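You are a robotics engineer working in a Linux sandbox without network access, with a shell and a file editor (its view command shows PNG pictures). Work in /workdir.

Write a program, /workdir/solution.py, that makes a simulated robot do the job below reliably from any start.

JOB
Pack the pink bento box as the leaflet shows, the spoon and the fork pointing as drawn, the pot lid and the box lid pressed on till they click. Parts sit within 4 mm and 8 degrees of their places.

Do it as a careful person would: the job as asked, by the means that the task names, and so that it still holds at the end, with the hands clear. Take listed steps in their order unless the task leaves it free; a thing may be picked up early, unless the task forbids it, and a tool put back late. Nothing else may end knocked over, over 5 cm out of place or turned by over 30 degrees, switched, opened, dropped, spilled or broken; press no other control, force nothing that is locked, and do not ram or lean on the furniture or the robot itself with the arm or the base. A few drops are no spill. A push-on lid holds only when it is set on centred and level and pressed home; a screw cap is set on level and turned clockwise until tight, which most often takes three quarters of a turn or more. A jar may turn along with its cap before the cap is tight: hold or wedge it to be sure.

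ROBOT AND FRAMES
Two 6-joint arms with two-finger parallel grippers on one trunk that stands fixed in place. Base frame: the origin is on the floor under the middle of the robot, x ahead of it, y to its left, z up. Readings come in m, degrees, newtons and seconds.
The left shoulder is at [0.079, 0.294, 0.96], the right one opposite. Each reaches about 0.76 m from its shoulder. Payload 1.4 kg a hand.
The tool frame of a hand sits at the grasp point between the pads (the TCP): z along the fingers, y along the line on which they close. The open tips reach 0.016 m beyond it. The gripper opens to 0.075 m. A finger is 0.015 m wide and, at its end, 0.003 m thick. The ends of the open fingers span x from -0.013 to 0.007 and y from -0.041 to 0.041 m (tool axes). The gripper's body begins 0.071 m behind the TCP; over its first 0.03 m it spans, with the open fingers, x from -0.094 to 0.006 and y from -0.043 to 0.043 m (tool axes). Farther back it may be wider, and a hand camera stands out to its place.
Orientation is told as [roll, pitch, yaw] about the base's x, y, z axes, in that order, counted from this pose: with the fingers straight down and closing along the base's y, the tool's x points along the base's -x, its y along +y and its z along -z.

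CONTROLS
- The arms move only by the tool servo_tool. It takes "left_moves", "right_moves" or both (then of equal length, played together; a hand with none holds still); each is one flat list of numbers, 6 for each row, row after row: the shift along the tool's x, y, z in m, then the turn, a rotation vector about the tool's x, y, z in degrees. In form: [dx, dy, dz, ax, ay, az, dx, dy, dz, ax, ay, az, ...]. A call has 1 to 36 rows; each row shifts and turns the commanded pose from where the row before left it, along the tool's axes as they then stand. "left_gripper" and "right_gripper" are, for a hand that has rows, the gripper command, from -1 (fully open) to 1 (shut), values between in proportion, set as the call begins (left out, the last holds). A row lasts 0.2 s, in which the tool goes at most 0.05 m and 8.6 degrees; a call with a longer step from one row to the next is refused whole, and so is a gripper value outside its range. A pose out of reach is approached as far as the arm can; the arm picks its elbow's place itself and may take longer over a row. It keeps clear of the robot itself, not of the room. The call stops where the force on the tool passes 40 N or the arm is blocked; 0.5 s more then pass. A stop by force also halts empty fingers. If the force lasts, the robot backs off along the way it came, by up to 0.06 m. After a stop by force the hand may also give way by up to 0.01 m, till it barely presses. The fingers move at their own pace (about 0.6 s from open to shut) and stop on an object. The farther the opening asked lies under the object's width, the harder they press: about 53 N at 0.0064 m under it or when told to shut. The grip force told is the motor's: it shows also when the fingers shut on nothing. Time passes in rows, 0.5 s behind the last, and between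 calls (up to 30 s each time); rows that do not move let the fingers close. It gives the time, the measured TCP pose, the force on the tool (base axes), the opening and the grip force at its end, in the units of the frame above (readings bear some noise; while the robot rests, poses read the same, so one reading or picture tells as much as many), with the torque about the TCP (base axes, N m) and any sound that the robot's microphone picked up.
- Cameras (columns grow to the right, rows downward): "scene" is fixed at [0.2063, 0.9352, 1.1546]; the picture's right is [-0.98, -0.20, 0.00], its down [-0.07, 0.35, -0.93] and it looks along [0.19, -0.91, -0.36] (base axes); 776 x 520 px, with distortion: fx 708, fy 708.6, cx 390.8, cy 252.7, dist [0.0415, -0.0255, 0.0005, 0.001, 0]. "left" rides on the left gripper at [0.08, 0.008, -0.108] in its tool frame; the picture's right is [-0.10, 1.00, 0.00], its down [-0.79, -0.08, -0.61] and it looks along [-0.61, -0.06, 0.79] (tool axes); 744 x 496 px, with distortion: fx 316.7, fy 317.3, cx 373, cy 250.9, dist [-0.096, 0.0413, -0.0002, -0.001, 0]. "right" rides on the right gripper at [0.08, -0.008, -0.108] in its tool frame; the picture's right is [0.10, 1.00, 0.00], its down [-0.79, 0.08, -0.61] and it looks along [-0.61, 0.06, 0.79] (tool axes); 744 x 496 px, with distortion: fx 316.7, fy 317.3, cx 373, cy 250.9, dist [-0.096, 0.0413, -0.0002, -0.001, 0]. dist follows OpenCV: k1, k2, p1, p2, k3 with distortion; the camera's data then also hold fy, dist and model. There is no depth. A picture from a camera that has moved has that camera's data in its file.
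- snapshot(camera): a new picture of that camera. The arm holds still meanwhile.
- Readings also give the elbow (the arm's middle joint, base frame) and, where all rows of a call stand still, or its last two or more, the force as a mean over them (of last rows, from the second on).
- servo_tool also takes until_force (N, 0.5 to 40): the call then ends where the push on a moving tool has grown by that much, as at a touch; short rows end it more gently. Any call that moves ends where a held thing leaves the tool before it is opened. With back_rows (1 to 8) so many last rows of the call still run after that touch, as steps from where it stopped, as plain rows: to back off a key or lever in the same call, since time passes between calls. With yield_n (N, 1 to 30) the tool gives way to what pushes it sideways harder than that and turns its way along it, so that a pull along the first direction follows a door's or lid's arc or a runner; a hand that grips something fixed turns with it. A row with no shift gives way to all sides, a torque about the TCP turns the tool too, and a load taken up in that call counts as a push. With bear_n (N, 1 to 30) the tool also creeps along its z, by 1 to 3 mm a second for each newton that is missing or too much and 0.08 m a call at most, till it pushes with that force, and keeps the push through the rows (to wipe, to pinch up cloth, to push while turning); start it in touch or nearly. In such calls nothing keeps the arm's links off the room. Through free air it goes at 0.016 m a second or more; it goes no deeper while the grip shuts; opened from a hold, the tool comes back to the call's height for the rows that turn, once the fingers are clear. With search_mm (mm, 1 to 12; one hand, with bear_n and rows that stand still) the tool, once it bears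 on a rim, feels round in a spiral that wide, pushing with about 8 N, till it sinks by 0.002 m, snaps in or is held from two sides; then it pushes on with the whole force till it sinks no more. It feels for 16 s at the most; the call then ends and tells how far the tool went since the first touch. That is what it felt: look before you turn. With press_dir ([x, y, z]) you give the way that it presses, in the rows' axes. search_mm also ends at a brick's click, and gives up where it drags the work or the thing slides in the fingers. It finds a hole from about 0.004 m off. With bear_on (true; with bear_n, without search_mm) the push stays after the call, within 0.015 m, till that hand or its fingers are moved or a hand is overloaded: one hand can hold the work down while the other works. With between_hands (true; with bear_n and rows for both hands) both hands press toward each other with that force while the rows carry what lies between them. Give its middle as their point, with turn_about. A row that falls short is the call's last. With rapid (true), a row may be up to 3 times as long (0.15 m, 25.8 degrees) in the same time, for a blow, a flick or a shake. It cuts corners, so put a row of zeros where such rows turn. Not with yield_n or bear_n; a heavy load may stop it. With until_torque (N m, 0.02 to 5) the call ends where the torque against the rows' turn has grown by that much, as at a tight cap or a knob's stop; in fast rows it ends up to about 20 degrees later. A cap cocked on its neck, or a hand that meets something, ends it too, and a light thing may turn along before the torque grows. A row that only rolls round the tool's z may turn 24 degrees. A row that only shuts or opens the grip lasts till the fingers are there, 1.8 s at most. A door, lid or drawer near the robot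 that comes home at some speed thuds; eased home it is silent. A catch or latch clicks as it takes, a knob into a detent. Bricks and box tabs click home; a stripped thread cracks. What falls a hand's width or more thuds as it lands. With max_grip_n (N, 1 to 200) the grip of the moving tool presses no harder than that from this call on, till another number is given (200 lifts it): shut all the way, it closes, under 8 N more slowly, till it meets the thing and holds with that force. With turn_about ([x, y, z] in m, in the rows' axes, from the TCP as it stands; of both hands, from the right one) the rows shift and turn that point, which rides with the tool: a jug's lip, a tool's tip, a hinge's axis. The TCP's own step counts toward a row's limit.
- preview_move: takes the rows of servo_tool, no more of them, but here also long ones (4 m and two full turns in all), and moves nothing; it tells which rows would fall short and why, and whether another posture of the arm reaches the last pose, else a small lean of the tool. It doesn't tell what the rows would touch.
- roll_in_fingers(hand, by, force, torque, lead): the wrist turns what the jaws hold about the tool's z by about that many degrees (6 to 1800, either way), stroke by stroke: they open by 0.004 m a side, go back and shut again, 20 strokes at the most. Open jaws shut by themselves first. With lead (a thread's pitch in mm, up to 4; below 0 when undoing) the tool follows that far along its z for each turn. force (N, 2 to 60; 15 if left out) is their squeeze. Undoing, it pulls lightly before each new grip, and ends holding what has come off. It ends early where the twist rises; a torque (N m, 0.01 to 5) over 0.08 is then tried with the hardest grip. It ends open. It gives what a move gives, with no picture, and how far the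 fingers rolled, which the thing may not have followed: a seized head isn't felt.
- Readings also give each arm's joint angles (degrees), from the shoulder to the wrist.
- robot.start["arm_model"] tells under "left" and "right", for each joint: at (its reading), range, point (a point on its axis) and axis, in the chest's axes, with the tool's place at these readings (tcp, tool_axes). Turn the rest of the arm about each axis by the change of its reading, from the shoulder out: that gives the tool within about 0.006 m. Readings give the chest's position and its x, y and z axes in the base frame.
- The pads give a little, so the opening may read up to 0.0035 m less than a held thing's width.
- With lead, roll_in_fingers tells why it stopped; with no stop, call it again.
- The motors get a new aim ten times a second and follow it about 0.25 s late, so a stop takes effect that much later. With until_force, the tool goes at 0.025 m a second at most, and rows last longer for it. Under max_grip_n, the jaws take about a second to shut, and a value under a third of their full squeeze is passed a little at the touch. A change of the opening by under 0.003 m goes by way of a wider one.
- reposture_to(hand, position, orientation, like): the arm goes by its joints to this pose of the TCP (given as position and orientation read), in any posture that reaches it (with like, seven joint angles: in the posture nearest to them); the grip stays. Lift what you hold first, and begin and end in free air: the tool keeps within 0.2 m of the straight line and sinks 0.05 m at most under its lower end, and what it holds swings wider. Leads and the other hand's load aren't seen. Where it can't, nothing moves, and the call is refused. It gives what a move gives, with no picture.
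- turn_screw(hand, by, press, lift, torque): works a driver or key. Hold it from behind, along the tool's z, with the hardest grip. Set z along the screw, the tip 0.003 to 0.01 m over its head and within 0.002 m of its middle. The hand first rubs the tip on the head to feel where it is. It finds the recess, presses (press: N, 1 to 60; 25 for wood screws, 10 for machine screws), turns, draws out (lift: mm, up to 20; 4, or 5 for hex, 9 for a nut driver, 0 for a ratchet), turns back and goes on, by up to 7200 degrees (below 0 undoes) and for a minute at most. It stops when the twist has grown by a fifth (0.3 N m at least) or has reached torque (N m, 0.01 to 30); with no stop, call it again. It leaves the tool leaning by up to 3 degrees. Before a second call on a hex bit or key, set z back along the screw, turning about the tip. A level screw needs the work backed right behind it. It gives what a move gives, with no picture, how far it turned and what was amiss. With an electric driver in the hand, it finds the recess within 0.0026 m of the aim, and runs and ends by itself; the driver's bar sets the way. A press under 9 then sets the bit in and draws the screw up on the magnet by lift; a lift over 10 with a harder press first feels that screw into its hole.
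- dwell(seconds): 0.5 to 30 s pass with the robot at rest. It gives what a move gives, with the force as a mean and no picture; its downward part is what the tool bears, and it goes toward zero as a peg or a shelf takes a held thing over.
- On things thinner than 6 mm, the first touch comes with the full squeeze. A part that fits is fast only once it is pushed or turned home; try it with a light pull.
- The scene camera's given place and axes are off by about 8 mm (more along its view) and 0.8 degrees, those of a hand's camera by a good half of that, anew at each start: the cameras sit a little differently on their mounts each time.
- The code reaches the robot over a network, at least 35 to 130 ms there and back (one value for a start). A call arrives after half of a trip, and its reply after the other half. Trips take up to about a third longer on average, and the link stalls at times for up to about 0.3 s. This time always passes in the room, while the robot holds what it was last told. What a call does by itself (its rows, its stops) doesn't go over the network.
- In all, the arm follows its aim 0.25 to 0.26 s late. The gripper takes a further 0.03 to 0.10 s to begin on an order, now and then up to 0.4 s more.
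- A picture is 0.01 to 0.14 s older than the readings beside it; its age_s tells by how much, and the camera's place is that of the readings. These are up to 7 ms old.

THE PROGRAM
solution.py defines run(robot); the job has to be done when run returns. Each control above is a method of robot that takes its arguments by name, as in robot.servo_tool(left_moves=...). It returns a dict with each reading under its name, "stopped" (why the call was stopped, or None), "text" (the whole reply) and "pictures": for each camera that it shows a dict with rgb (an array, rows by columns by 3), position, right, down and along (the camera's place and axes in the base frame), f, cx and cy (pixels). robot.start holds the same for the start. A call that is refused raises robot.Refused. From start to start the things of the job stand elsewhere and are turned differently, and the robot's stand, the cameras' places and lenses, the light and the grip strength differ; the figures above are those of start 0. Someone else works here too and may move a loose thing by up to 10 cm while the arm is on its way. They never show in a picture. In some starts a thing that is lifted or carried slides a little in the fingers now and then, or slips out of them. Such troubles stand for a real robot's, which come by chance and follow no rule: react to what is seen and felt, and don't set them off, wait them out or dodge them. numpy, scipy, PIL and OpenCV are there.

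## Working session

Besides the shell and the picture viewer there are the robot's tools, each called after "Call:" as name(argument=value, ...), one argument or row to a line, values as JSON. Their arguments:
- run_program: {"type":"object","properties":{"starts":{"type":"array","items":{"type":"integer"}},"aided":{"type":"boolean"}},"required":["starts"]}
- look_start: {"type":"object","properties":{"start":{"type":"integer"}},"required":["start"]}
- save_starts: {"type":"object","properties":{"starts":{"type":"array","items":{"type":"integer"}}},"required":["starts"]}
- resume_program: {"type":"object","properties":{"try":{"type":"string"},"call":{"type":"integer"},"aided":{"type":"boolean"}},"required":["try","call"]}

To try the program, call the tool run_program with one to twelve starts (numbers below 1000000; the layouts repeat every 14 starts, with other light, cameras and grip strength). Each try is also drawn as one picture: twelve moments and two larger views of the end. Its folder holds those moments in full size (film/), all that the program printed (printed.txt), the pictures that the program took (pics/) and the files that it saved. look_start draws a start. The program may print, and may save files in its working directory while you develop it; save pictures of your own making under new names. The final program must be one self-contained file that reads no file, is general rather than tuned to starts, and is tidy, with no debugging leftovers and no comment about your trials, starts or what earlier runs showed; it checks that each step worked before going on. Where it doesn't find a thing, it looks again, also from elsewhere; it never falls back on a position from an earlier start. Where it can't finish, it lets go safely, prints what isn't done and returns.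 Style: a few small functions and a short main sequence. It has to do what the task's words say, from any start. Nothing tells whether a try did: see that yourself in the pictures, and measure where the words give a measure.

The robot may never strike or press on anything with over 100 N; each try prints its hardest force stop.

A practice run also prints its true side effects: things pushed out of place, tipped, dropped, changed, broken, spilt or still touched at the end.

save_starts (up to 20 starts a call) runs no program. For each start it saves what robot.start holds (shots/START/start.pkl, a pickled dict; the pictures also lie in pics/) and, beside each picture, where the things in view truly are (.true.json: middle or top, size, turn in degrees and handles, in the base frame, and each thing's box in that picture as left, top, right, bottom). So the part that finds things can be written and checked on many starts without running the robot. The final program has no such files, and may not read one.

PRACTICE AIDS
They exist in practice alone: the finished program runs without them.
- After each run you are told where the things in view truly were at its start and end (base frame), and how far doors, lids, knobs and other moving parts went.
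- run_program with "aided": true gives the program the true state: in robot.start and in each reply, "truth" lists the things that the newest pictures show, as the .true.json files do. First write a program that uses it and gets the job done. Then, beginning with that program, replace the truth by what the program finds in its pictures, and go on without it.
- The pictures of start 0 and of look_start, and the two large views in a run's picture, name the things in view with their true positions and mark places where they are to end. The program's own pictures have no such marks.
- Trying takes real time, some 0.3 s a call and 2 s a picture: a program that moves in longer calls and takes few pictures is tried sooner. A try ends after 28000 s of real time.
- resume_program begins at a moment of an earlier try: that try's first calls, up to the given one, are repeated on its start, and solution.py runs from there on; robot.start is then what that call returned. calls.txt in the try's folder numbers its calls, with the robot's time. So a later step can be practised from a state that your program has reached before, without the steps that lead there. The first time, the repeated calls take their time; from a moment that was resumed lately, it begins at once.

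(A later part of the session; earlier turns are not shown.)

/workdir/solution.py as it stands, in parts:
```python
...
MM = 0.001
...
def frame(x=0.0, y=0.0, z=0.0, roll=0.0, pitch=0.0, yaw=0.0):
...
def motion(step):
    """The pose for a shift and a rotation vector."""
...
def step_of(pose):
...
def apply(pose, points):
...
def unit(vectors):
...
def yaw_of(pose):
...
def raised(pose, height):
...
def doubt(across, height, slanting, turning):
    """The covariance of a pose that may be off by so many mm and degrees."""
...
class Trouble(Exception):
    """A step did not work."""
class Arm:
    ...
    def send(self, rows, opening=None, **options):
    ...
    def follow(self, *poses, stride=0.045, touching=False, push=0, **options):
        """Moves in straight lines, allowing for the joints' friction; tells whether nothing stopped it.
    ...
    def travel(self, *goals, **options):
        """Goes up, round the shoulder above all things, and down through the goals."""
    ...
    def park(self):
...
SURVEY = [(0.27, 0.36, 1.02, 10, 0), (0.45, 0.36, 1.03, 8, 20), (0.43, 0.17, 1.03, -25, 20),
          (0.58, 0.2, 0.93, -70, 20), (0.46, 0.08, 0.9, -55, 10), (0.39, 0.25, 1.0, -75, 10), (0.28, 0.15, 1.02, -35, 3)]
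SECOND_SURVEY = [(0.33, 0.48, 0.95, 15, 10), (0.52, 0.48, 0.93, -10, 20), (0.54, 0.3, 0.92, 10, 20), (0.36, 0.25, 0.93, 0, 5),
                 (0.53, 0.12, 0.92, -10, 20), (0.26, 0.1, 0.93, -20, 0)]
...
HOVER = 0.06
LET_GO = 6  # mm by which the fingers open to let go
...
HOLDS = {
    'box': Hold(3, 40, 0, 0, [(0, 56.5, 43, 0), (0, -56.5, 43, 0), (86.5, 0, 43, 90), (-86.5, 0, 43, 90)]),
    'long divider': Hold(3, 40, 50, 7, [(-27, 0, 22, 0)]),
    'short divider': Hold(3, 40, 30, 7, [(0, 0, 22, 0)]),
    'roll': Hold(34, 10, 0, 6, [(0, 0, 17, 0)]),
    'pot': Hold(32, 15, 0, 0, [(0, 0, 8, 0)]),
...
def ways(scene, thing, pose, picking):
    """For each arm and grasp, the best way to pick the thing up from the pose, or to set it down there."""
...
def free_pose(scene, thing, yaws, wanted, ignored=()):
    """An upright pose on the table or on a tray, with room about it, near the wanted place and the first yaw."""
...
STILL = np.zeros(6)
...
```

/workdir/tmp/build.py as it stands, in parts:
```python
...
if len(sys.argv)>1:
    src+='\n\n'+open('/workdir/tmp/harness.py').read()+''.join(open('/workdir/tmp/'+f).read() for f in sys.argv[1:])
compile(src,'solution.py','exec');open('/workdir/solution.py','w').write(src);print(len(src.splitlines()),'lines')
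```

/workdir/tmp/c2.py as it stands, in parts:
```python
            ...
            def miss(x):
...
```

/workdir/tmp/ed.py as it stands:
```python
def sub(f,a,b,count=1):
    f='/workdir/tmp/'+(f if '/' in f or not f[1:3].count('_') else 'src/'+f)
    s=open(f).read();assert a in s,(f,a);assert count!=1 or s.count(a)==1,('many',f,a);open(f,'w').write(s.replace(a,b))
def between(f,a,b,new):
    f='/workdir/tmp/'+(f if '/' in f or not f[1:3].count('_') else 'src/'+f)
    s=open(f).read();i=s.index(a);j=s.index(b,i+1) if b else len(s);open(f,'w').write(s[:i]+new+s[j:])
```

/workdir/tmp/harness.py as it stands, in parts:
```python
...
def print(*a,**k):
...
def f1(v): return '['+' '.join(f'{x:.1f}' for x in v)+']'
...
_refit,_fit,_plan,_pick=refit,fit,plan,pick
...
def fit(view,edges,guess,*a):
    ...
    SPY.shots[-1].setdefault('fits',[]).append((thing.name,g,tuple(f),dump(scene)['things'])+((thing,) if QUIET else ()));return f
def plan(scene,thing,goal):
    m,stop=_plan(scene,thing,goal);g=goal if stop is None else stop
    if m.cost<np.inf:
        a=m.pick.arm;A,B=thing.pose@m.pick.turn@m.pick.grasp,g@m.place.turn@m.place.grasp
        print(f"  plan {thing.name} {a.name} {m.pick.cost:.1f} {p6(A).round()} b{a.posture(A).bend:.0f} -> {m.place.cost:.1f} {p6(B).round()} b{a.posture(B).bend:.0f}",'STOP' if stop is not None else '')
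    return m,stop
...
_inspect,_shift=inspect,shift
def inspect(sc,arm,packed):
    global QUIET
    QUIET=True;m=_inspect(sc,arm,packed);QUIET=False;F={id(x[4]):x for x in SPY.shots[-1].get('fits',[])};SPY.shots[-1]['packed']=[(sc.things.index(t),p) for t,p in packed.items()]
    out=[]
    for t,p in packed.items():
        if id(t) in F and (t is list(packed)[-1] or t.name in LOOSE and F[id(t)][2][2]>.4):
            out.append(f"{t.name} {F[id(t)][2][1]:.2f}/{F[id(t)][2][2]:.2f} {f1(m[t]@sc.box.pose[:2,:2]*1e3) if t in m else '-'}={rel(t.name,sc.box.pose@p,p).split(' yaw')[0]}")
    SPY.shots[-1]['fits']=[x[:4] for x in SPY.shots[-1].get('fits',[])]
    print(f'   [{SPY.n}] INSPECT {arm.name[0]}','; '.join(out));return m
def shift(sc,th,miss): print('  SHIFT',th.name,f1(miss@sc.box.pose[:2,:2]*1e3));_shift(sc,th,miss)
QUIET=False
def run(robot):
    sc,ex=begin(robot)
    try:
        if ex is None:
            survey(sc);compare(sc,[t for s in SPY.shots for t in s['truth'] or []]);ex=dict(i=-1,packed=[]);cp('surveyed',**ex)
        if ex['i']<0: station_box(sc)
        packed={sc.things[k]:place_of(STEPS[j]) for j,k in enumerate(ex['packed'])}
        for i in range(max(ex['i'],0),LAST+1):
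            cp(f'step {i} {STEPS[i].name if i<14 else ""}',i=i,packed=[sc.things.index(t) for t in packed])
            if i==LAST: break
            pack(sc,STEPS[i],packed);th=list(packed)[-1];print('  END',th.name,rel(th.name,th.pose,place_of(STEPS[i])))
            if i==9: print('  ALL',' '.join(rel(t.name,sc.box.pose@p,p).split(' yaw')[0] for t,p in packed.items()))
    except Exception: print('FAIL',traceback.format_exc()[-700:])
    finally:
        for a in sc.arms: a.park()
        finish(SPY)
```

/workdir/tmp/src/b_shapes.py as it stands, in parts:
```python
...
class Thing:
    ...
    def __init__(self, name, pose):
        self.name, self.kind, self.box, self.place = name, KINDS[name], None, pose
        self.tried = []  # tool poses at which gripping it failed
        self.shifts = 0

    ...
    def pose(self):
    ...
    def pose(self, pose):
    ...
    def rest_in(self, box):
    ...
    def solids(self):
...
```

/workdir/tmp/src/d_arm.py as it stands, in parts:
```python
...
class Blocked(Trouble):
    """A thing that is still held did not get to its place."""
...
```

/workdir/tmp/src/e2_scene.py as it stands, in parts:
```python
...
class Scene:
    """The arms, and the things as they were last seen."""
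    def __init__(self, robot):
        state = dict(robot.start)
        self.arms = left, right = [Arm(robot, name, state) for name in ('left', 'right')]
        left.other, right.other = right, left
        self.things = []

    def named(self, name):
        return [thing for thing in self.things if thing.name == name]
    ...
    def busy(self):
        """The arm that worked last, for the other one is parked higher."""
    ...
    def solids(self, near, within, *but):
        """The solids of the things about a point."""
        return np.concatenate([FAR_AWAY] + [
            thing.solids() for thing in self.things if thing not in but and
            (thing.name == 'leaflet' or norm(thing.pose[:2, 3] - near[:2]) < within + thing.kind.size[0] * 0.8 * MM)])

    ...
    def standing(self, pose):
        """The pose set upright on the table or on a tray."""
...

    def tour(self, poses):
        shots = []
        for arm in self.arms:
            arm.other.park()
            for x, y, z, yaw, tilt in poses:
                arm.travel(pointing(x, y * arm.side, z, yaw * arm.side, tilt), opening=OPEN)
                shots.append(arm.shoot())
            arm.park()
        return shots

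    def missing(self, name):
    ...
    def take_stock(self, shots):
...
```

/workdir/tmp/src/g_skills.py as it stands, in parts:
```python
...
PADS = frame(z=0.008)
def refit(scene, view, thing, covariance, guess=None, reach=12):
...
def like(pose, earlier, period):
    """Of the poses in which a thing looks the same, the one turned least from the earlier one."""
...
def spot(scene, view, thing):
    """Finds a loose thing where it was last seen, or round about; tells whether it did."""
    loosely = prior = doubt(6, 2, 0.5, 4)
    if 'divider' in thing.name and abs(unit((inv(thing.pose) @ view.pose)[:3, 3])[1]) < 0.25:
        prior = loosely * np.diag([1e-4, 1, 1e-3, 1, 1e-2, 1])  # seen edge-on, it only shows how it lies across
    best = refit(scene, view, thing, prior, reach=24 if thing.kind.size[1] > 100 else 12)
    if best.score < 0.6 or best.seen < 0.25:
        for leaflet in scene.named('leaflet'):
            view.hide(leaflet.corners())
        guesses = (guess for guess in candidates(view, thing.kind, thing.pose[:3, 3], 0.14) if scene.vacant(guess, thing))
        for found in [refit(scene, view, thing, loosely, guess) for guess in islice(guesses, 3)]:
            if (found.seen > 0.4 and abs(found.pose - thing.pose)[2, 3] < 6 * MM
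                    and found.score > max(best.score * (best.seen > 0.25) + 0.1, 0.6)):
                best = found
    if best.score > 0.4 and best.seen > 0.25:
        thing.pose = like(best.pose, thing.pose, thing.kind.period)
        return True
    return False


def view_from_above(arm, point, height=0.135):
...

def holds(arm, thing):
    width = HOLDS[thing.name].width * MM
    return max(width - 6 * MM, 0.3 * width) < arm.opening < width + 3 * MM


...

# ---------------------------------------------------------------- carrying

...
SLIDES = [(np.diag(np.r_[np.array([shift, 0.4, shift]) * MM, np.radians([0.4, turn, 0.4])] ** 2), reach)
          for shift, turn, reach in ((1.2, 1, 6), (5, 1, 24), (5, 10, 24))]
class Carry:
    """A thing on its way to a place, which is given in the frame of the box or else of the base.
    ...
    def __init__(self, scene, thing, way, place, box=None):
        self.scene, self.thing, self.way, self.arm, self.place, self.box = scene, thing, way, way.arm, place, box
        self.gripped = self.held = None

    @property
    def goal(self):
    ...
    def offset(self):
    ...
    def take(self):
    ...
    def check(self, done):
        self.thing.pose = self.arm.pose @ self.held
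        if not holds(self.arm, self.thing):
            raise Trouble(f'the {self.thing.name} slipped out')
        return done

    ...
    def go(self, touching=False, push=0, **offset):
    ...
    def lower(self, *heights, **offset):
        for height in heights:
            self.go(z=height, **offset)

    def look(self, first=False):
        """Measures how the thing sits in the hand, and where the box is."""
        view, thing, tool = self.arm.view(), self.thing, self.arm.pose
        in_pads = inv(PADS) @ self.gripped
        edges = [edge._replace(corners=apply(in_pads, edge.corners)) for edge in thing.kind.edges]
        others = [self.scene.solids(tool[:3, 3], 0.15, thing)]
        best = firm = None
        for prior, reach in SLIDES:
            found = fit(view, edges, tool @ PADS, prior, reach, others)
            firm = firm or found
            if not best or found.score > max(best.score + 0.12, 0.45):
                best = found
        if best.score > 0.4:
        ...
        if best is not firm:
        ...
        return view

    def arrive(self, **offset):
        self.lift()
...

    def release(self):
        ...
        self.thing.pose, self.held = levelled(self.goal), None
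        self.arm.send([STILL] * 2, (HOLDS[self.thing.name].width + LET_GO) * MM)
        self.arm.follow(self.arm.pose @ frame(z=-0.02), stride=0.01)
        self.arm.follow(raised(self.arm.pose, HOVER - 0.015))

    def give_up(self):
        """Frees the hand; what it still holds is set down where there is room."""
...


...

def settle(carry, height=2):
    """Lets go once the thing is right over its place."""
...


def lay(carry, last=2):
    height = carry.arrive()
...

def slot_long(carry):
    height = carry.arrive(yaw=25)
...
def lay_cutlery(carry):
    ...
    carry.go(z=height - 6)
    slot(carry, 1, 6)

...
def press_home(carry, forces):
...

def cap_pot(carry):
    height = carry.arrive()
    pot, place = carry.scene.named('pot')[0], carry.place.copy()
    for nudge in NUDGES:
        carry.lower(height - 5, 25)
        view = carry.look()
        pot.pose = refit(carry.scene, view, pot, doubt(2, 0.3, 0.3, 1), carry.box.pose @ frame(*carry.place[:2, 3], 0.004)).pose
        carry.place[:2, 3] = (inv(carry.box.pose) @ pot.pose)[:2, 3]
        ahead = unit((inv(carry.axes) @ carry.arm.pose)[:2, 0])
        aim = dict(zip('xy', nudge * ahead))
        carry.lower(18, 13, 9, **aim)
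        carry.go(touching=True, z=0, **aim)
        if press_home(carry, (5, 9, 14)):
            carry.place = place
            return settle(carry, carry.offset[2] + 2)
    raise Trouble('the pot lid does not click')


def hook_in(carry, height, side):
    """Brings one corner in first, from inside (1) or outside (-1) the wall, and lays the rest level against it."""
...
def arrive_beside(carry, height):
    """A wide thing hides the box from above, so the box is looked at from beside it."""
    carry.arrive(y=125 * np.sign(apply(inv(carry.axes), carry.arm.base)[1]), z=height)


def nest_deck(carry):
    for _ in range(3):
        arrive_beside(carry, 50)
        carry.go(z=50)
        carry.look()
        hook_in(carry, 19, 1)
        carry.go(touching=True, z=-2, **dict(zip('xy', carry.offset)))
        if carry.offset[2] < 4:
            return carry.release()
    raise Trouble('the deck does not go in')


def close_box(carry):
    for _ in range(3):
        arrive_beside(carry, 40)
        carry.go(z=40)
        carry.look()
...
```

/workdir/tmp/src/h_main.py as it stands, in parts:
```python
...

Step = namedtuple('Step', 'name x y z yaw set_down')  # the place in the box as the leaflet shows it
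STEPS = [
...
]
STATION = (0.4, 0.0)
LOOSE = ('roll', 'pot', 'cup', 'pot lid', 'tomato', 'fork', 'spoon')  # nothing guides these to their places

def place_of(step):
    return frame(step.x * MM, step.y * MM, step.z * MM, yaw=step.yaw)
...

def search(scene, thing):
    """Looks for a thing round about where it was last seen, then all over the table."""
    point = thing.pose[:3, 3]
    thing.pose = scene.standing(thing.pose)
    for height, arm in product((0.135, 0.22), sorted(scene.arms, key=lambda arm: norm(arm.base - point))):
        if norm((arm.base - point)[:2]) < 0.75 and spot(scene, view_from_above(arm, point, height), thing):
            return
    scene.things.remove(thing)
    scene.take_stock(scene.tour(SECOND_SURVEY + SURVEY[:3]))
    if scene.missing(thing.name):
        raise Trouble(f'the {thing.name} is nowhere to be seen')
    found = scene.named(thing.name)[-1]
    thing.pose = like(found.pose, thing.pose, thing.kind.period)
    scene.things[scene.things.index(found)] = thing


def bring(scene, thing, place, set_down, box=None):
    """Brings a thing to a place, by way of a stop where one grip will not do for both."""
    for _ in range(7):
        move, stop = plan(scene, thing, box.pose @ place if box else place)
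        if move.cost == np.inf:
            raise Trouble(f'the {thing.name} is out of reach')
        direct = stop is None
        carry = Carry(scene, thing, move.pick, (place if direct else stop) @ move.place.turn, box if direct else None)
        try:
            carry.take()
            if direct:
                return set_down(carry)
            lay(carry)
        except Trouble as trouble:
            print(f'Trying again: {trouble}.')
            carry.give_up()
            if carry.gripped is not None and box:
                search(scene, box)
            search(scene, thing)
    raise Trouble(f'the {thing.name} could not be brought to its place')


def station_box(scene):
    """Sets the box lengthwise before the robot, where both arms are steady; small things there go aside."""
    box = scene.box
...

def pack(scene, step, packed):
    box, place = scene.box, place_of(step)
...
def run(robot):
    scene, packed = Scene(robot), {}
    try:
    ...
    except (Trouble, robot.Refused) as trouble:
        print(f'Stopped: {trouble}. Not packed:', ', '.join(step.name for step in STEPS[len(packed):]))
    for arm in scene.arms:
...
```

```bash
cd /workdir/tmp; cp -r src src_old4; cat > e1.py <<'EOF'
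from ed import *
g='g_skills.py'
sub(g,'''    loosely = prior = doubt(6, 2, 0.5, 4)
''','''    loosely = prior = doubt(6, 2, 0.5, 4)
    reach, enough = (24, 0.15) if thing.kind.size[1] > 100 else (12, 0.25)
''')
sub(g,"prior, reach=24 if thing.kind.size[1] > 100 else 12)\n    if best.score < 0.6 or best.seen < 0.25:","prior, reach=reach)\n    if best.score < 0.6 or best.seen < enough:")
sub(g,"best.score * (best.seen > 0.25)","best.score * (best.seen > enough)")
sub(g,"if best.score > 0.4 and best.seen > 0.25:","if best.score > 0.4 and best.seen > enough:")
between(g,'def holds(','# ---------------------------------------------------------------- carrying','''def holds(way):
    return max(way.width - 6 * MM, 0.3 * way.width) < way.arm.opening < way.width + 1.2 * MM


def pick(scene, thing, way):
    """Grips the thing and gives its pose in the tool's frame. What lies in the box is found by way of the box."""
    arm, grasp, planned = way.arm, way.turn @ way.grasp, thing.pose
    thing.tried.append(planned @ grasp)
    arm.other.park()
    if 'divider' in thing.name and not thing.box:
        sides = [raised(planned @ frame(y=y) @ grasp, HOVER + 0.02) for y in (0.09, -0.09)]
        arm.travel(min(sides, key=lambda tool: norm(tool[:3, 3] - arm.base)), opening=way.opening)
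        spot(scene, arm.view(), thing)
        arm.follow(raised(planned @ grasp, HOVER))
    else:
        arm.travel(raised(planned @ grasp, HOVER), opening=way.opening)
    for heights, leeway in (((35, 20, 8), 0.02), ((3, 0), 0.008)):
        seen = spot(scene, arm.view(), thing.box or thing)
        if not seen or norm(step_of(inv(planned) @ thing.pose) / [leeway, leeway, 1, 1, 1, 0.3]) > 1:
            raise Trouble(f'the {thing.name} is not where it was')
        planned = thing.pose
        for height in heights:
            arm.follow(raised(planned @ grasp, height * MM), touching=height < 5)
    slid = step_of(inv(arm.pose) @ planned @ grasp) * [1, 0, 1, 0, 1, 0]
    arm.send([STILL] * 2, 0, max_grip_n=HOLDS[thing.name].force)
    if not holds(way):
        arm.send([STILL] * 2, way.opening)
        raise Trouble(f'the {thing.name} was not gripped')
    thing.rest_in(None)
    return motion(slid) @ inv(way.grasp)


''')
sub(g,"        self.gripped = self.held = None\n","        self.gripped = self.held = None\n        self.attempt = 0\n")
sub(g,"if not holds(self.arm, self.thing):","if not holds(self.way):")
sub(g,'''            self.go(z=height, **offset)
''','''            self.go(z=height, **offset)
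            if self.offset[2] > height + 6:
                raise Blocked(f'the {self.thing.name} has met something')
''')
between(g,'    def look(','    def arrive(','''    def find_in_hand(self, view):
        tool, in_pads = self.arm.pose, inv(PADS) @ self.gripped
        edges = [edge._replace(corners=apply(in_pads, edge.corners)) for edge in self.thing.kind.edges]
        others = [self.scene.solids(tool[:3, 3], 0.15, self.thing)]
        best = firm = None
        for prior, reach in SLIDES:
            found = fit(view, edges, tool @ PADS, prior, reach, others)
            firm = firm or found
            if not best or found.score > max(best.score + 0.12, 0.45):
                best = found
        if best.score > 0.4:
            self.held = inv(tool) @ best.pose @ in_pads
        if best is not firm:
            self.gripped = self.held
        self.thing.pose = tool @ self.held

    def look(self, first=False):
        """Measures how the thing sits in the hand, and where the box is."""
        view = self.arm.view()
        self.find_in_hand(view)
        if self.box and not first:
            found = refit(self.scene, view, self.box, doubt(2, 1.5, 0.5, 1))
            if found.seen < 0.15:
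                return
            if found.score > 0.4:
                self.box.pose = found.pose
                return
        if self.box and not spot(self.scene, view, self.box):
            raise Blocked('the box is not where it was')

''')
sub(g,'''        self.arm.send([STILL] * 2, (HOLDS[self.thing.name].width + LET_GO) * MM)
''','''        self.thing.rest_in(self.box)
        self.arm.send([STILL] * 2, self.way.width + LET_GO * MM)
''')
sub(g,"holds(self.arm, self.thing):\n            near","holds(self.way):\n            near")
between(g,'    def give_up(','def settle(','''    def deliver(self, set_down):
        for self.attempt in range(4):
            try:
                return set_down(self)
            except Blocked as trouble:
                print(f'Trying again: {trouble}.')
        raise Trouble(f'the {self.thing.name} does not get to its place')

    def give_up(self):
        """Frees the hand; what it still holds is set down where there is room."""
        if self.held is not None and holds(self.way):
            near = self.thing.pose[:3, 3] + 0.12 * unit(self.arm.base - self.thing.pose[:3, 3])
            self.box, self.place = None, free_pose(self.scene, self.thing, [yaw_of(self.thing.pose)], near[:2])
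            with suppress(Trouble):
                return self.deliver(lay)
            return self.release()
        self.arm.follow(raised(self.arm.pose, HOVER))


# ---------------------------------------------------------------- setting down

SWEEP = ((0, 0), (1.5, 0), (-1.5, 0), (0, 1.2), (0, -1.2), (3, 0), (-3, 0))  # mm sideways, and degrees


''')
between(g,'def lay(','def slot_long(','''def lay(carry, aside=0):
    height = carry.arrive(x=aside)
    carry.lower(*np.linspace(height - 5, 25, 3), x=aside)
    carry.look()
    carry.lower(19, x=aside / 2)
    carry.lower(13, 8)
    settle(carry)


def lay_roll(carry):
    """On the way down it keeps away from the wall or divider beside its place."""
    lay(carry, 3 if carry.place[0, 3] < -0.043 else -3)


def lay_in_cup(carry):
    carry.place[:2, 3] = (carry.place + carry.scene.named('cup')[0].place)[:2, 3] / 2
    lay(carry)


def slot(carry, across, height, guided=True):
    """Feels a thing in between ribs or pegs of this height.

    Across them lies the box's x (0) or y (1). Lengthwise, the walls may guide it.
    """
    def aim(sideways):
        return dict(zip('xy', np.where(np.arange(2) == across, sideways, carry.offset[:2] * guided)))

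    carry.go(z=height + 13, **aim(0))
    carry.look()
    for z in (height + 8, height + 4):
        carry.lower(z, **aim(0))
    for sideways, yaw in SWEEP:
        carry.go(touching=True, z=height - 9, yaw=yaw, **aim(sideways))
        if carry.offset[2] < height - 3:
            break
    carry.look()
    if carry.offset[2] > height - 2.5 or abs(carry.offset[across]) > 3.5:
        raise Blocked(f'the {carry.thing.name} does not slip in')
    for z in (height / 2, 2, -3):
        carry.go(touching=True, z=z, **aim(carry.offset[across]))
    carry.release()


''')
sub(g,"    slot(carry, 1, 6)","    slot(carry, 1, 5.5, guided=False)")
between(g,'def cap_pot(','def hook_in(','''def cap_pot(carry):
    """Presses the lid on where the pot stands, then brings both to their place."""
    pot = carry.scene.named('pot')[0]
    carry.place[:2, 3] = pot.place[:2, 3]
    height = carry.arrive()
    carry.lower(height - 5, 25)
    carry.look()
    aim = dict(zip('xy', (0, 2, -2, 0)[carry.attempt] * unit((inv(carry.axes) @ carry.arm.pose)[:2, 0])))
    carry.lower(18, 13, 8, **aim)
    carry.go(touching=True, z=0, **aim)
    if not press_home(carry, (5, 9, 14)):
        raise Blocked('the pot lid does not click')
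    carry.place[:2, 3] = carry.scene.packed[pot][:2, 3]
    settle(carry, carry.offset[2] + 2)


''')
between(g,'def nest_deck(',None,'''def nest_deck(carry):
    arrive_beside(carry, 49)
    hook_in(carry, 18, 1)
    carry.go(touching=True, z=-3, **dict(zip('xy', carry.offset)))
    if carry.offset[2] > 7:
        raise Blocked('the deck does not go in')
    carry.release()


def close_box(carry):
    arrive_beside(carry, 40)
    hook_in(carry, 9, -1)
    if not press_home(carry, (5, 12, 20, 28)):
        raise Blocked('the lid does not click')
    carry.release()
''')
sub(g,'''[1]), z=height)
''','''[1]), z=height)
    carry.go(z=height)
    carry.look()
''')

e='e2_scene.py'
sub(e,"        self.things = []\n","        self.things = []\n        self.packed = {}  # each thing's place in the box\n")
sub(e,"for thing in self.things if thing not in but and\n","for thing in self.things if thing not in but and thing.box not in but and\n")
sub(e,"    def tour(",'''    def let_rest(self, thing):
        """Takes the thing to stand upright on whatever lies under it."""
        inside = thing is not self.box and (abs((inv(self.box.pose) @ thing.pose)[:2, 3]) < [0.085, 0.055]).all()
        thing.rest_in(self.box if inside else None)
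        if inside:
            thing.place = frame(*thing.place[:2, 3], (43.5 if self.named('deck')[0] in self.packed else 4) * MM,
                                yaw=yaw_of(thing.place))
        else:
            thing.pose = self.standing(thing.pose)

    def tour(''')

h='h_main.py'
between(h,"Step = namedtuple","STATION =",'''# The place in the box as the leaflet shows it, and from how high above it the thing is let go
Step = namedtuple('Step', 'name x y z yaw set_down drop', defaults=(0,))
STEPS = [
    Step('long divider', 0, 0, 4, 90, slot_long),
    Step('short divider', 43.3, 0, 4, 0, slot_short),
    *[Step('roll', x, y, 4, 0, lay_roll) for x, y in product((-22.4, -63.4), (27.4, -27.4))],
    Step('pot', 43.3, 28.3, 4, 0, lay),
    Step('cup', 43.3, -28.3, 4, 0, lay),
    Step('pot lid', 43.3, 28.3, 18, 0, cap_pot),
    Step('tomato', 43.3, -28.3, 7, 0, lay_in_cup, drop=10),  # the fingers would jam in the cup
    Step('deck', 0, 0, 40, 0, nest_deck),
    Step('fork', 0, -30, 43.5, 0, lay_cutlery),
    Step('spoon', 0, 30, 43.5, 0, lay_cutlery),
    Step('lid', 0, 0, 49, 0, close_box),
]
''')
between(h,"LOOSE = ","def place_of","""# Nothing guides these things to their places; they are shifted if they miss them by more mm than this
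LOOSE = {'roll': 2.8, 'pot': 5, 'cup': 2, 'pot lid': 2.8, 'tomato': np.inf, 'fork': 2.8, 'spoon': 2.8}


""")
between(h,"def search(","def station_box",'''def search(scene, thing):
    """Looks for a thing round about where it was last seen, then all over the table."""
    point = thing.pose[:3, 3]
    scene.let_rest(thing)
    for height, arm in product((0.135, 0.22), sorted(scene.arms, key=lambda arm: norm(arm.base - point))):
        if norm((arm.base - point)[:2]) < 0.75 and spot(scene, view_from_above(arm, point, height), thing):
            return scene.let_rest(thing)
    scene.things.remove(thing)
    scene.take_stock(scene.tour(SECOND_SURVEY + SURVEY[:3]))
    if scene.missing(thing.name):
        raise Trouble(f'the {thing.name} is nowhere to be seen')
    found = scene.named(thing.name)[-1]
    thing.pose = like(found.pose, thing.pose, thing.kind.period)
    scene.things[scene.things.index(found)] = thing
    scene.let_rest(thing)


def bring(scene, thing, place, set_down, box=None):
    """Brings a thing to a place, by way of a stop where one grip will not do for both."""
    for _ in range(8):
        move, stop = plan(scene, thing, *((box.pose @ place, 'place') if box else (place, 'stop')))
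        if move.cost == np.inf:
            raise Trouble(f'the {thing.name} is out of reach')
        direct = stop is None
        carry = Carry(scene, thing, move.pick, (place if direct else stop) @ move.place.turn, box if direct else None)
        try:
            carry.take()
            if direct:
                return carry.deliver(set_down)
            carry.deliver(lay)
        except Trouble as trouble:
            print(f'Trying again: {trouble}.')
            carry.give_up()
            if box and carry.gripped is not None:
                search(scene, box)
                inspect(scene, scene.busy, scene.packed)
            search(scene, thing)
    raise Trouble(f'the {thing.name} could not be brought to its place')


''')
between(h,"def inspect(","def run(",'''def inspect(scene, arm, places):
    """Looks into the box. Gives, for each thing that is seen about at its place, by how much it misses it."""
    box, misses = scene.box, {}
    view = view_from_above(arm, box.pose[:3, 3])
    if scene.named('lid')[0] in places or spot(scene, view, box):
        for thing, place in places.items():
            guess = box.pose @ place
            found = refit(scene, view, thing, doubt(4 if thing.name in (*LOOSE, 'lid') else 1, 0.2, 0.2, 2), guess)
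            if found.score > 0.4 and found.seen > 0.4:
                thing.rest_in(box)
                thing.pose = like(found.pose, guess, thing.kind.period)
                misses[thing] = (thing.place - place)[:2, 3]
    return misses


def shift(scene, thing, miss):
    """Makes up for a small miss without lifting the thing out."""
    way, target = min(ways(scene, thing, thing.pose, 'pick'), key=cost_of), thing.place[:2, 3] - miss
    thing.shifts += 1
    if way.cost > 15:
        return
    carry = Carry(scene, thing, way, thing.place, scene.box)
    try:
        carry.take()
        carry.place = inv(scene.box.pose) @ way.arm.pose @ carry.held
        carry.place[:2, 3] = target
        settle(carry)
    except Trouble as trouble:
        print(f'Trying again: {trouble}.')
        carry.give_up()


def needed_shifts(scene, misses):
    """The things to shift, each with its miss. The pot goes by its lid, and the tomato with its cup."""
    cup, tomato, pot, lid = (scene.named(name)[0] for name in ('cup', 'tomato', 'pot', 'pot lid'))
    needed = {thing: miss for thing, miss in misses.items() if norm(miss) > LOOSE.get(thing.name, np.inf) * MM}
    if lid in scene.packed:
        needed.pop(pot, None)
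    if tomato in scene.packed:
        needed.pop(cup, None)
        both = [misses[thing] for thing in (cup, tomato) if thing in misses]
        if both and max(map(norm, both)) > 3.2 * MM and norm(np.mean(both, 0)) > MM:
            needed[cup] = np.mean(both, 0)
    return [(thing, miss) for thing, miss in needed.items() if thing.shifts < 4]


def pack(scene, step):
    box, place = scene.box, place_of(step)
    thing = min((thing for thing in scene.named(step.name) if thing not in scene.packed),
                key=lambda thing: norm((thing.pose - box.pose)[:3, 3]))
    for _ in range(3):
        bring(scene, thing, raised(place, step.drop * MM), step.set_down, box)
        for arm in (scene.busy, scene.busy.other):
            misses = inspect(scene, arm, scene.packed | {thing: place})
            if thing in misses:
                scene.packed[thing] = place
                while needed := needed_shifts(scene, misses):
                    shift(scene, *needed[0])
                    misses = inspect(scene, scene.busy, scene.packed)
                return
        search(scene, thing)
    raise Trouble(f'the {thing.name} does not stay in its place')


''')
sub(h,"scene, packed = Scene(robot), {}","scene = Scene(robot)")
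sub(h,"pack(scene, step, packed)","pack(scene, step)")
sub(h,"len(packed)","len(scene.packed)")
sub('b_shapes.py',"# tool poses at which gripping it failed","# the tool poses at which a hand has reached for it")

H='harness.py'
sub(H,"def plan(scene,thing,goal):\n    m,stop=_plan(scene,thing,goal)","def plan(scene,thing,goal,purpose):\n    m,stop=_plan(scene,thing,goal,purpose)")
sub(H,"        packed={sc.things[k]:place_of(STEPS[j]) for j,k in enumerate(ex['packed'])}\n","        packed=sc.packed={sc.things[k]:place_of(STEPS[j]) for j,k in enumerate(ex['packed'])}\n        for t in packed: t.rest_in(sc.box)\n")
sub(H,"pack(sc,STEPS[i],packed)","pack(sc,STEPS[i])")
sub(H,"f1(m[t]@sc.box.pose[:2,:2]*1e3)","f1(m[t]*1e3)")
sub(H,"f1(miss@sc.box.pose[:2,:2]*1e3)","f1(miss*1e3)")
sub(H,"if id(t) in F and (t is list(packed)[-1]","if id(t) in F and (t is list(packed)[-1]")
EOF
python e1.py && python build.py x5.py && python -m pyflakes /workdir/solution.py 2>/dev/null | head; cat src/h_main.py | sed -n 1,30p; ls /workdir/runs | tail -12
```

```text
1620 lines


# ---------------------------------------------------------------- the job

# The place in the box as the leaflet shows it, and from how high above it the thing is let go
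Step = namedtuple('Step', 'name x y z yaw set_down drop', defaults=(0,))
STEPS = [
    Step('long divider', 0, 0, 4, 90, slot_long),
    Step('short divider', 43.3, 0, 4, 0, slot_short),
    *[Step('roll', x, y, 4, 0, lay_roll) for x, y in product((-22.4, -63.4), (27.4, -27.4))],
    Step('pot', 43.3, 28.3, 4, 0, lay),
    Step('cup', 43.3, -28.3, 4, 0, lay),
    Step('pot lid', 43.3, 28.3, 18, 0, cap_pot),
    Step('tomato', 43.3, -28.3, 7, 0, lay_in_cup, drop=10),  # the fingers would jam in the cup
    Step('deck', 0, 0, 40, 0, nest_deck),
    Step('fork', 0, -30, 43.5, 0, lay_cutlery),
    Step('spoon', 0, 30, 43.5, 0, lay_cutlery),
    Step('lid', 0, 0, 49, 0, close_box),
]
STATION = (0.4, 0.0)
# Nothing guides these things to their places; they are shifted if they miss them by more mm than this
LOOSE = {'roll': 2.8, 'pot': 5, 'cup': 2, 'pot lid': 2.8, 'tomato': np.inf, 'fork': 2.8, 'spoon': 2.8}


def place_of(step):
    return frame(step.x * MM, step.y * MM, step.z * MM, yaw=step.yaw)


def survey(scene):
    shots = scene.tour(SURVEY)
019_start17
019_start19
020_start19
021_start19
022_start28
022_start29
022_start30
022_start31
022_start32
022_start33
022_start34
023_start29
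```

Call:
run_program(
  starts=[35,36,37,38,39,40,41],
  aided=true,
)

```text
start 35: the program ran to its end; ended at 846 s after 558 calls; force stops 0; side effects: bento tomato on the floor; picture: runs/024_start35/film.png
truly, at the start (base frame, m): pink bento box middle [0.563, -0.043, 0.774], turned 75.0 degrees; long white divider middle [0.432, 0.059, 0.763], turned 56.0 degrees; short teal divider middle [0.586, 0.167, 0.767], turned -90.0 degrees; rice roll middle [0.356, 0.413, 0.759], turned 62.0 degrees; rice roll middle [0.549, 0.165, 0.763], turned -174.0 degrees; rice roll middle [0.479, 0.248, 0.763], turned -78.0 degrees; rice roll middle [0.516, 0.322, 0.763], turned -36.0 degrees; yellow fluted cup middle [0.713, 0.322, 0.756], turned -153.0 degrees; cherry tomato middle [0.428, 0.253, 0.761], turned 104.0 degrees; white sauce pot middle [0.303, 0.291, 0.755], turned -156.0 degrees; cream cutlery deck middle [0.398, -0.267, 0.757], turned -90.0 degrees; blue baby spoon middle [0.344, -0.457, 0.751], turned -176.0 degrees; orange baby fork middle [0.544, -0.393, 0.755], turned -180.0 degrees; green pot lid middle [0.676, 0.237, 0.753], turned -60.0 degrees; teal bento lid middle [0.544, -0.267, 0.762], turned -90.0 degrees; yellow tray middle [0.471, -0.295, 0.751], turned -90.0 degrees
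truly, at the end (base frame, m): pink bento box middle [0.394, -0.081, 0.774], turned -180.0 degrees; long white divider middle [0.394, -0.081, 0.767], turned 90.0 degrees; short teal divider middle [0.351, -0.081, 0.767], turned 0.0 degrees; rice roll middle [0.457, -0.05, 0.763], turned 112.0 degrees; rice roll middle [0.416, -0.107, 0.763], turned -158.0 degrees; rice roll middle [0.415, -0.052, 0.763], turned -67.0 degrees; rice roll middle [0.457, -0.106, 0.763], turned -50.0 degrees; yellow fluted cup middle [0.214, -0.04, 0.057], turned -131.0 degrees; cherry tomato middle [-0.089, 0.288, 0.013], turned 91.0 degrees; white sauce pot middle [0.352, -0.11, 0.759], turned 112.0 degrees; cream cutlery deck middle [0.398, -0.267, 0.757], turned -90.0 degrees; blue baby spoon middle [0.344, -0.457, 0.751], turned -176.0 degrees; orange baby fork middle [0.544, -0.393, 0.755], turned -180.0 degrees; green pot lid middle [0.352, -0.11, 0.772], turned -136.0 degrees; teal bento lid middle [0.544, -0.267, 0.762], turned -90.0 degrees; yellow tray middle [0.471, -0.295, 0.751], turned -90.0 degrees

start 36: the program ran to its end; ended at 1001 s after 702 calls; force stops 0; side effects: none; picture: runs/024_start36/film.png
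truly, at the start (base frame, m): pink bento box middle [0.372, -0.049, 0.774], turned 90.0 degrees; long white divider middle [0.634, 0.257, 0.763], turned -147.0 degrees; short teal divider middle [0.536, 0.167, 0.767], turned -90.0 degrees; rice roll middle [0.469, 0.144, 0.763], turned 160.0 degrees; rice roll middle [0.52, 0.08, 0.759], turned 78.0 degrees; rice roll middle [0.272, 0.066, 0.759], turned -39.0 degrees; rice roll middle [0.669, 0.352, 0.759], turned -8.0 degrees; yellow fluted cup middle [0.481, 0.448, 0.756], turned -83.0 degrees; cherry tomato middle [0.374, 0.08, 0.757], turned -175.0 degrees; white sauce pot middle [0.402, 0.427, 0.755], turned 144.0 degrees; cream cutlery deck middle [0.348, -0.267, 0.757], turned -90.0 degrees; blue baby spoon middle [0.348, -0.393, 0.755], turned -180.0 degrees; orange baby fork middle [0.246, -0.396, 0.751], turned -81.0 degrees; green pot lid middle [0.231, 0.219, 0.753], turned -125.0 degrees; teal bento lid middle [0.494, -0.267, 0.762], turned -90.0 degrees; yellow tray middle [0.421, -0.295, 0.751], turned -90.0 degrees
truly, at the end (base frame, m): pink bento box middle [0.395, -0.008, 0.774], turned -180.0 degrees; long white divider middle [0.395, -0.009, 0.767], turned 90.0 degrees; short teal divider middle [0.352, -0.009, 0.767], turned 0.0 degrees; rice roll middle [0.457, -0.035, 0.763], turned 147.0 degrees; rice roll middle [0.416, 0.017, 0.763], turned 168.0 degrees; rice roll middle [0.417, -0.034, 0.763], turned 63.0 degrees; rice roll middle [0.459, 0.021, 0.763], turned 0.0 degrees; yellow fluted cup middle [0.35, 0.019, 0.76], turned 86.0 degrees; cherry tomato middle [0.351, 0.017, 0.764], turned -146.0 degrees; white sauce pot middle [0.351, -0.036, 0.759], turned 53.0 degrees; cream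 cutlery deck middle [0.396, -0.009, 0.793], turned -180.0 degrees; blue baby spoon middle [0.395, -0.038, 0.795], turned -180.0 degrees; orange baby fork middle [0.393, 0.021, 0.795], turned -179.0 degrees; green pot lid middle [0.351, -0.036, 0.772], turned -104.0 degrees; teal bento lid middle [0.395, -0.008, 0.809], turned -179.0 degrees; yellow tray middle [0.421, -0.295, 0.751], turned -90.0 degrees

start 37: the program ran to its end; ended at 816 s after 547 calls; force stops 0; side effects: bento tomato on the floor; picture: runs/024_start37/film.png
truly, at the start (base frame, m): pink bento box middle [0.537, -0.069, 0.774], turned 16.0 degrees; long white divider middle [0.453, 0.201, 0.767], turned 53.0 degrees; short teal divider middle [0.586, 0.117, 0.767], turned -90.0 degrees; rice roll middle [0.413, 0.389, 0.759], turned 159.0 degrees; rice roll middle [0.719, 0.302, 0.759], turned 15.0 degrees; rice roll middle [0.533, 0.221, 0.763], turned 88.0 degrees; rice roll middle [0.477, 0.109, 0.763], turned -51.0 degrees; yellow fluted cup middle [0.328, -0.141, 0.756], turned 13.0 degrees; cherry tomato middle [0.339, 0.379, 0.757], turned 33.0 degrees; white sauce pot middle [0.473, 0.401, 0.755], turned 159.0 degrees; cream cutlery deck middle [0.407, -0.289, 0.757], turned -93.0 degrees; blue baby spoon middle [0.401, -0.415, 0.755], turned 178.0 degrees; orange baby fork middle [0.547, -0.421, 0.755], turned 178.0 degrees; green pot lid middle [0.358, -0.005, 0.753], turned 117.0 degrees; teal bento lid middle [0.553, -0.295, 0.762], turned -93.0 degrees; blue tray middle [0.471, 0.185, 0.752], turned -90.0 degrees
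truly, at the end (base frame, m): pink bento box middle [0.412, -0.057, 0.774], turned -179.0 degrees; long white divider middle [0.412, -0.058, 0.767], turned -89.0 degrees; short teal divider middle [0.37, -0.059, 0.767], turned 0.0 degrees; rice roll middle [0.475, -0.083, 0.763], turned 76.0 degrees; rice roll middle [0.476, -0.028, 0.763], turned 45.0 degrees; rice roll middle [0.432, -0.028, 0.763], turned 99.0 degrees; rice roll middle [0.434, -0.083, 0.763], turned -63.0 degrees; white sauce pot middle [0.368, -0.089, 0.759], turned 70.0 degrees; cream cutlery deck middle [0.407, -0.289, 0.757], turned -93.0 degrees; blue baby spoon middle [0.401, -0.415, 0.755], turned 178.0 degrees; orange baby fork middle [0.547, -0.421, 0.755], turned 178.0 degrees; green pot lid middle [0.368, -0.089, 0.772], turned -1.0 degrees; teal bento lid middle [0.553, -0.295, 0.762], turned -93.0 degrees; yellow tray middle [0.479, -0.32, 0.751], turned -93.0 degrees; blue tray middle [0.471, 0.185, 0.752], turned -90.0 degrees

start 38: the program ran to its end; ended at 825 s after 558 calls; force stops 0; side effects: bento cup on the floor; bento tomato on the floor; picture: runs/024_start38/film.png
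truly, at the start (base frame, m): pink bento box middle [0.487, 0.012, 0.774], turned -93.0 degrees; long white divider middle [0.465, 0.261, 0.767], turned -48.0 degrees; short teal divider middle [0.586, 0.217, 0.767], turned -90.0 degrees; rice roll middle [0.348, 0.445, 0.759], turned -116.0 degrees; rice roll middle [0.359, 0.043, 0.759], turned 5.0 degrees; rice roll middle [0.635, 0.453, 0.759], turned -117.0 degrees; rice roll middle [0.526, 0.394, 0.763], turned 128.0 degrees; yellow fluted cup middle [0.301, 0.231, 0.756], turned 40.0 degrees; cherry tomato middle [0.584, 0.11, 0.757], turned -108.0 degrees; white sauce pot middle [0.377, 0.335, 0.759], turned 4.0 degrees; cream cutlery deck middle [0.4, -0.216, 0.757], turned -87.0 degrees; blue baby spoon middle [0.407, -0.342, 0.755], turned -177.0 degrees; orange baby fork middle [0.552, -0.334, 0.755], turned -177.0 degrees; green pot lid middle [0.315, -0.029, 0.753], turned 176.0 degrees; teal bento lid middle [0.546, -0.208, 0.762], turned -87.0 degrees; yellow tray middle [0.474, -0.24, 0.751], turned -87.0 degrees
truly, at the end (base frame, m): pink bento box middle [0.4, -0.002, 0.774], turned 180.0 degrees; long white divider middle [0.401, -0.002, 0.767], turned -90.0 degrees; short teal divider middle [0.357, -0.002, 0.767], turned 0.0 degrees; rice roll middle [0.463, -0.03, 0.763], turned 143.0 degrees; rice roll middle [0.419, -0.018, 0.763], turned -55.0 degrees; rice roll middle [0.463, 0.026, 0.763], turned -118.0 degrees; rice roll middle [0.421, 0.026, 0.763], turned 109.0 degrees; yellow fluted cup middle [0.332, -0.021, 0.011], turned -53.0 degrees; white sauce pot middle [0.356, -0.032, 0.759], turned -126.0 degrees; cream cutlery deck middle [0.4, -0.216, 0.757], turned -87.0 degrees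; blue baby spoon middle [0.407, -0.342, 0.755], turned -177.0 degrees; orange baby fork middle [0.552, -0.334, 0.755], turned -177.0 degrees; green pot lid middle [0.356, -0.032, 0.772], turned -166.0 degrees; teal bento lid middle [0.546, -0.208, 0.762], turned -87.0 degrees; blue tray middle [0.471, 0.285, 0.752], turned -90.0 degrees; yellow tray middle [0.474, -0.24, 0.751], turned -87.0 degrees

start 39: the program ran to its end; ended at 1008 s after 628 calls; force stops 0; side effects: none; picture: runs/024_start39/film.png
truly, at the start (base frame, m): pink bento box middle [0.427, -0.011, 0.774], turned -91.0 degrees; long white divider middle [0.61, 0.256, 0.763], turned -132.0 degrees; short teal divider middle [0.536, 0.167, 0.767], turned -90.0 degrees; rice roll middle [0.249, 0.238, 0.759], turned -2.0 degrees; rice roll middle [0.275, 0.058, 0.759], turned 51.0 degrees; rice roll middle [0.46, 0.339, 0.763], turned -98.0 degrees; rice roll middle [0.504, 0.424, 0.759], turned 96.0 degrees; yellow fluted cup middle [0.282, -0.048, 0.756], turned -89.0 degrees; cherry tomato middle [0.467, 0.244, 0.761], turned -159.0 degrees; white sauce pot middle [0.488, 0.191, 0.759], turned -8.0 degrees; cream cutlery deck middle [0.364, -0.247, 0.757], turned -90.0 degrees; blue baby spoon middle [0.364, -0.373, 0.755], turned -180.0 degrees; orange baby fork middle [0.51, -0.373, 0.755], turned -180.0 degrees; green pot lid middle [0.301, 0.204, 0.757], turned -170.0 degrees; teal bento lid middle [0.51, -0.247, 0.762], turned -90.0 degrees; blue tray middle [0.421, 0.235, 0.752], turned -90.0 degrees
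truly, at the end (base frame, m): pink bento box middle [0.424, 0.001, 0.774], turned 174.0 degrees; long white divider middle [0.425, 0.002, 0.767], turned 84.0 degrees; short teal divider middle [0.381, 0.006, 0.767], turned -5.0 degrees; rice roll middle [0.447, 0.03, 0.763], turned 95.0 degrees; rice roll middle [0.441, -0.026, 0.763], turned -107.0 degrees; rice roll middle [0.48, -0.035, 0.763], turned -112.0 degrees; rice roll middle [0.49, 0.022, 0.763], turned 98.0 degrees; yellow fluted cup middle [0.468, 0.0, 0.768], turned 159.0 degrees; cherry tomato middle [0.412, 0.032, 0.762], turned -118.0 degrees; white sauce pot middle [0.378, -0.023, 0.759], turned -122.0 degrees; cream cutlery deck middle [0.364, -0.247, 0.757], turned -90.0 degrees; blue baby spoon middle [0.364, -0.373, 0.755], turned -180.0 degrees; orange baby fork middle [0.51, -0.373, 0.755], turned -180.0 degrees; green pot lid middle [0.378, -0.023, 0.772], turned 65.0 degrees; teal bento lid middle [0.51, -0.247, 0.762], turned -90.0 degrees; yellow tray middle [0.437, -0.275, 0.751], turned -90.0 degrees

start 40: the program ran to its end; ended at 772 s after 492 calls; force stops 0; side effects: none; picture: runs/024_start40/film.png
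truly, at the start (base frame, m): pink bento box middle [0.472, -0.02, 0.774], turned -177.0 degrees; long white divider middle [0.679, 0.217, 0.763], turned 158.0 degrees; short teal divider middle [0.571, 0.161, 0.767], turned -91.0 degrees; rice roll middle [0.418, 0.185, 0.763], turned -157.0 degrees; rice roll middle [0.482, 0.136, 0.763], turned 5.0 degrees; rice roll middle [0.555, 0.34, 0.763], turned -172.0 degrees; rice roll middle [0.456, 0.301, 0.763], turned -156.0 degrees; yellow fluted cup middle [0.618, -0.087, 0.756], turned -138.0 degrees; cherry tomato middle [0.494, 0.196, 0.761], turned -121.0 degrees; white sauce pot middle [0.773, 0.289, 0.755], turned -49.0 degrees; cream cutlery deck middle [0.409, -0.243, 0.757], turned -90.0 degrees; blue baby spoon middle [0.408, -0.369, 0.755], turned 180.0 degrees; orange baby fork middle [0.554, -0.37, 0.755], turned 180.0 degrees; green pot lid middle [0.36, 0.311, 0.757], turned 13.0 degrees; teal bento lid middle [0.555, -0.244, 0.762], turned -90.0 degrees; yellow tray middle [0.482, -0.272, 0.751], turned -90.0 degrees
truly, at the end (base frame, m): pink bento box middle [0.41, -0.008, 0.774], turned -180.0 degrees; long white divider middle [0.41, -0.008, 0.767], turned 90.0 degrees; short teal divider middle [0.366, -0.009, 0.767], turned 0.0 degrees; rice roll middle [0.431, 0.02, 0.763], turned -148.0 degrees; rice roll middle [0.431, -0.034, 0.763], turned 16.0 degrees; rice roll middle [0.472, 0.022, 0.763], turned -163.0 degrees; rice roll middle [0.473, -0.037, 0.763], turned -165.0 degrees; yellow fluted cup middle [0.339, -0.041, 0.768], turned 98.0 degrees; cherry tomato middle [0.356, 0.025, 0.762], turned -126.0 degrees; white sauce pot middle [0.368, -0.037, 0.759], turned -163.0 degrees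; cream cutlery deck middle [0.409, -0.243, 0.757], turned -90.0 degrees; blue baby spoon middle [0.408, -0.369, 0.755], turned 180.0 degrees; orange baby fork middle [0.554, -0.37, 0.755], turned 180.0 degrees; green pot lid middle [0.368, -0.037, 0.772], turned 2.0 degrees; teal bento lid middle [0.555, -0.244, 0.762], turned -90.0 degrees; blue tray middle [0.457, 0.231, 0.752], turned -91.0 degrees

start 41: the program ran to its end; ended at 1150 s after 721 calls; force stops 0; side effects: none; picture: runs/024_start41/film.png
truly, at the start (base frame, m): pink bento box middle [0.422, 0.026, 0.774], turned -83.0 degrees; long white divider middle [0.601, 0.452, 0.763], turned 152.0 degrees; short teal divider middle [0.536, 0.217, 0.767], turned -90.0 degrees; rice roll middle [0.387, 0.464, 0.759], turned 159.0 degrees; rice roll middle [0.348, 0.393, 0.763], turned -73.0 degrees; rice roll middle [0.251, 0.196, 0.759], turned -48.0 degrees; rice roll middle [0.473, 0.317, 0.763], turned 8.0 degrees; yellow fluted cup middle [0.288, 0.039, 0.756], turned -121.0 degrees; cherry tomato middle [0.53, 0.064, 0.757], turned -35.0 degrees; white sauce pot middle [0.507, 0.383, 0.759], turned 22.0 degrees; cream cutlery deck middle [0.341, -0.196, 0.757], turned -88.0 degrees; blue baby spoon middle [0.336, -0.387, 0.751], turned 1.0 degrees; orange baby fork middle [0.492, -0.316, 0.755], turned -178.0 degrees; green pot lid middle [0.482, 0.255, 0.757], turned 175.0 degrees; teal bento lid middle [0.487, -0.19, 0.762], turned -88.0 degrees; blue tray middle [0.421, 0.285, 0.752], turned -90.0 degrees
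truly, at the end (base frame, m): pink bento box middle [0.405, 0.014, 0.774], turned 178.0 degrees; yellow fluted cup middle [0.37, 0.358, 0.76], turned 45.0 degrees; cream cutlery deck middle [0.405, 0.014, 0.793], turned -2.0 degrees; blue baby spoon middle [0.403, -0.016, 0.795], turned 178.0 degrees; orange baby fork middle [0.404, 0.043, 0.795], turned 179.0 degrees; teal bento lid middle [0.405, 0.014, 0.809], turned 179.0 degrees; blue tray middle [0.422, 0.28, 0.752], turned -89.0 degrees; yellow tray middle [0.415, -0.221, 0.751], turned -88.0 degrees
```

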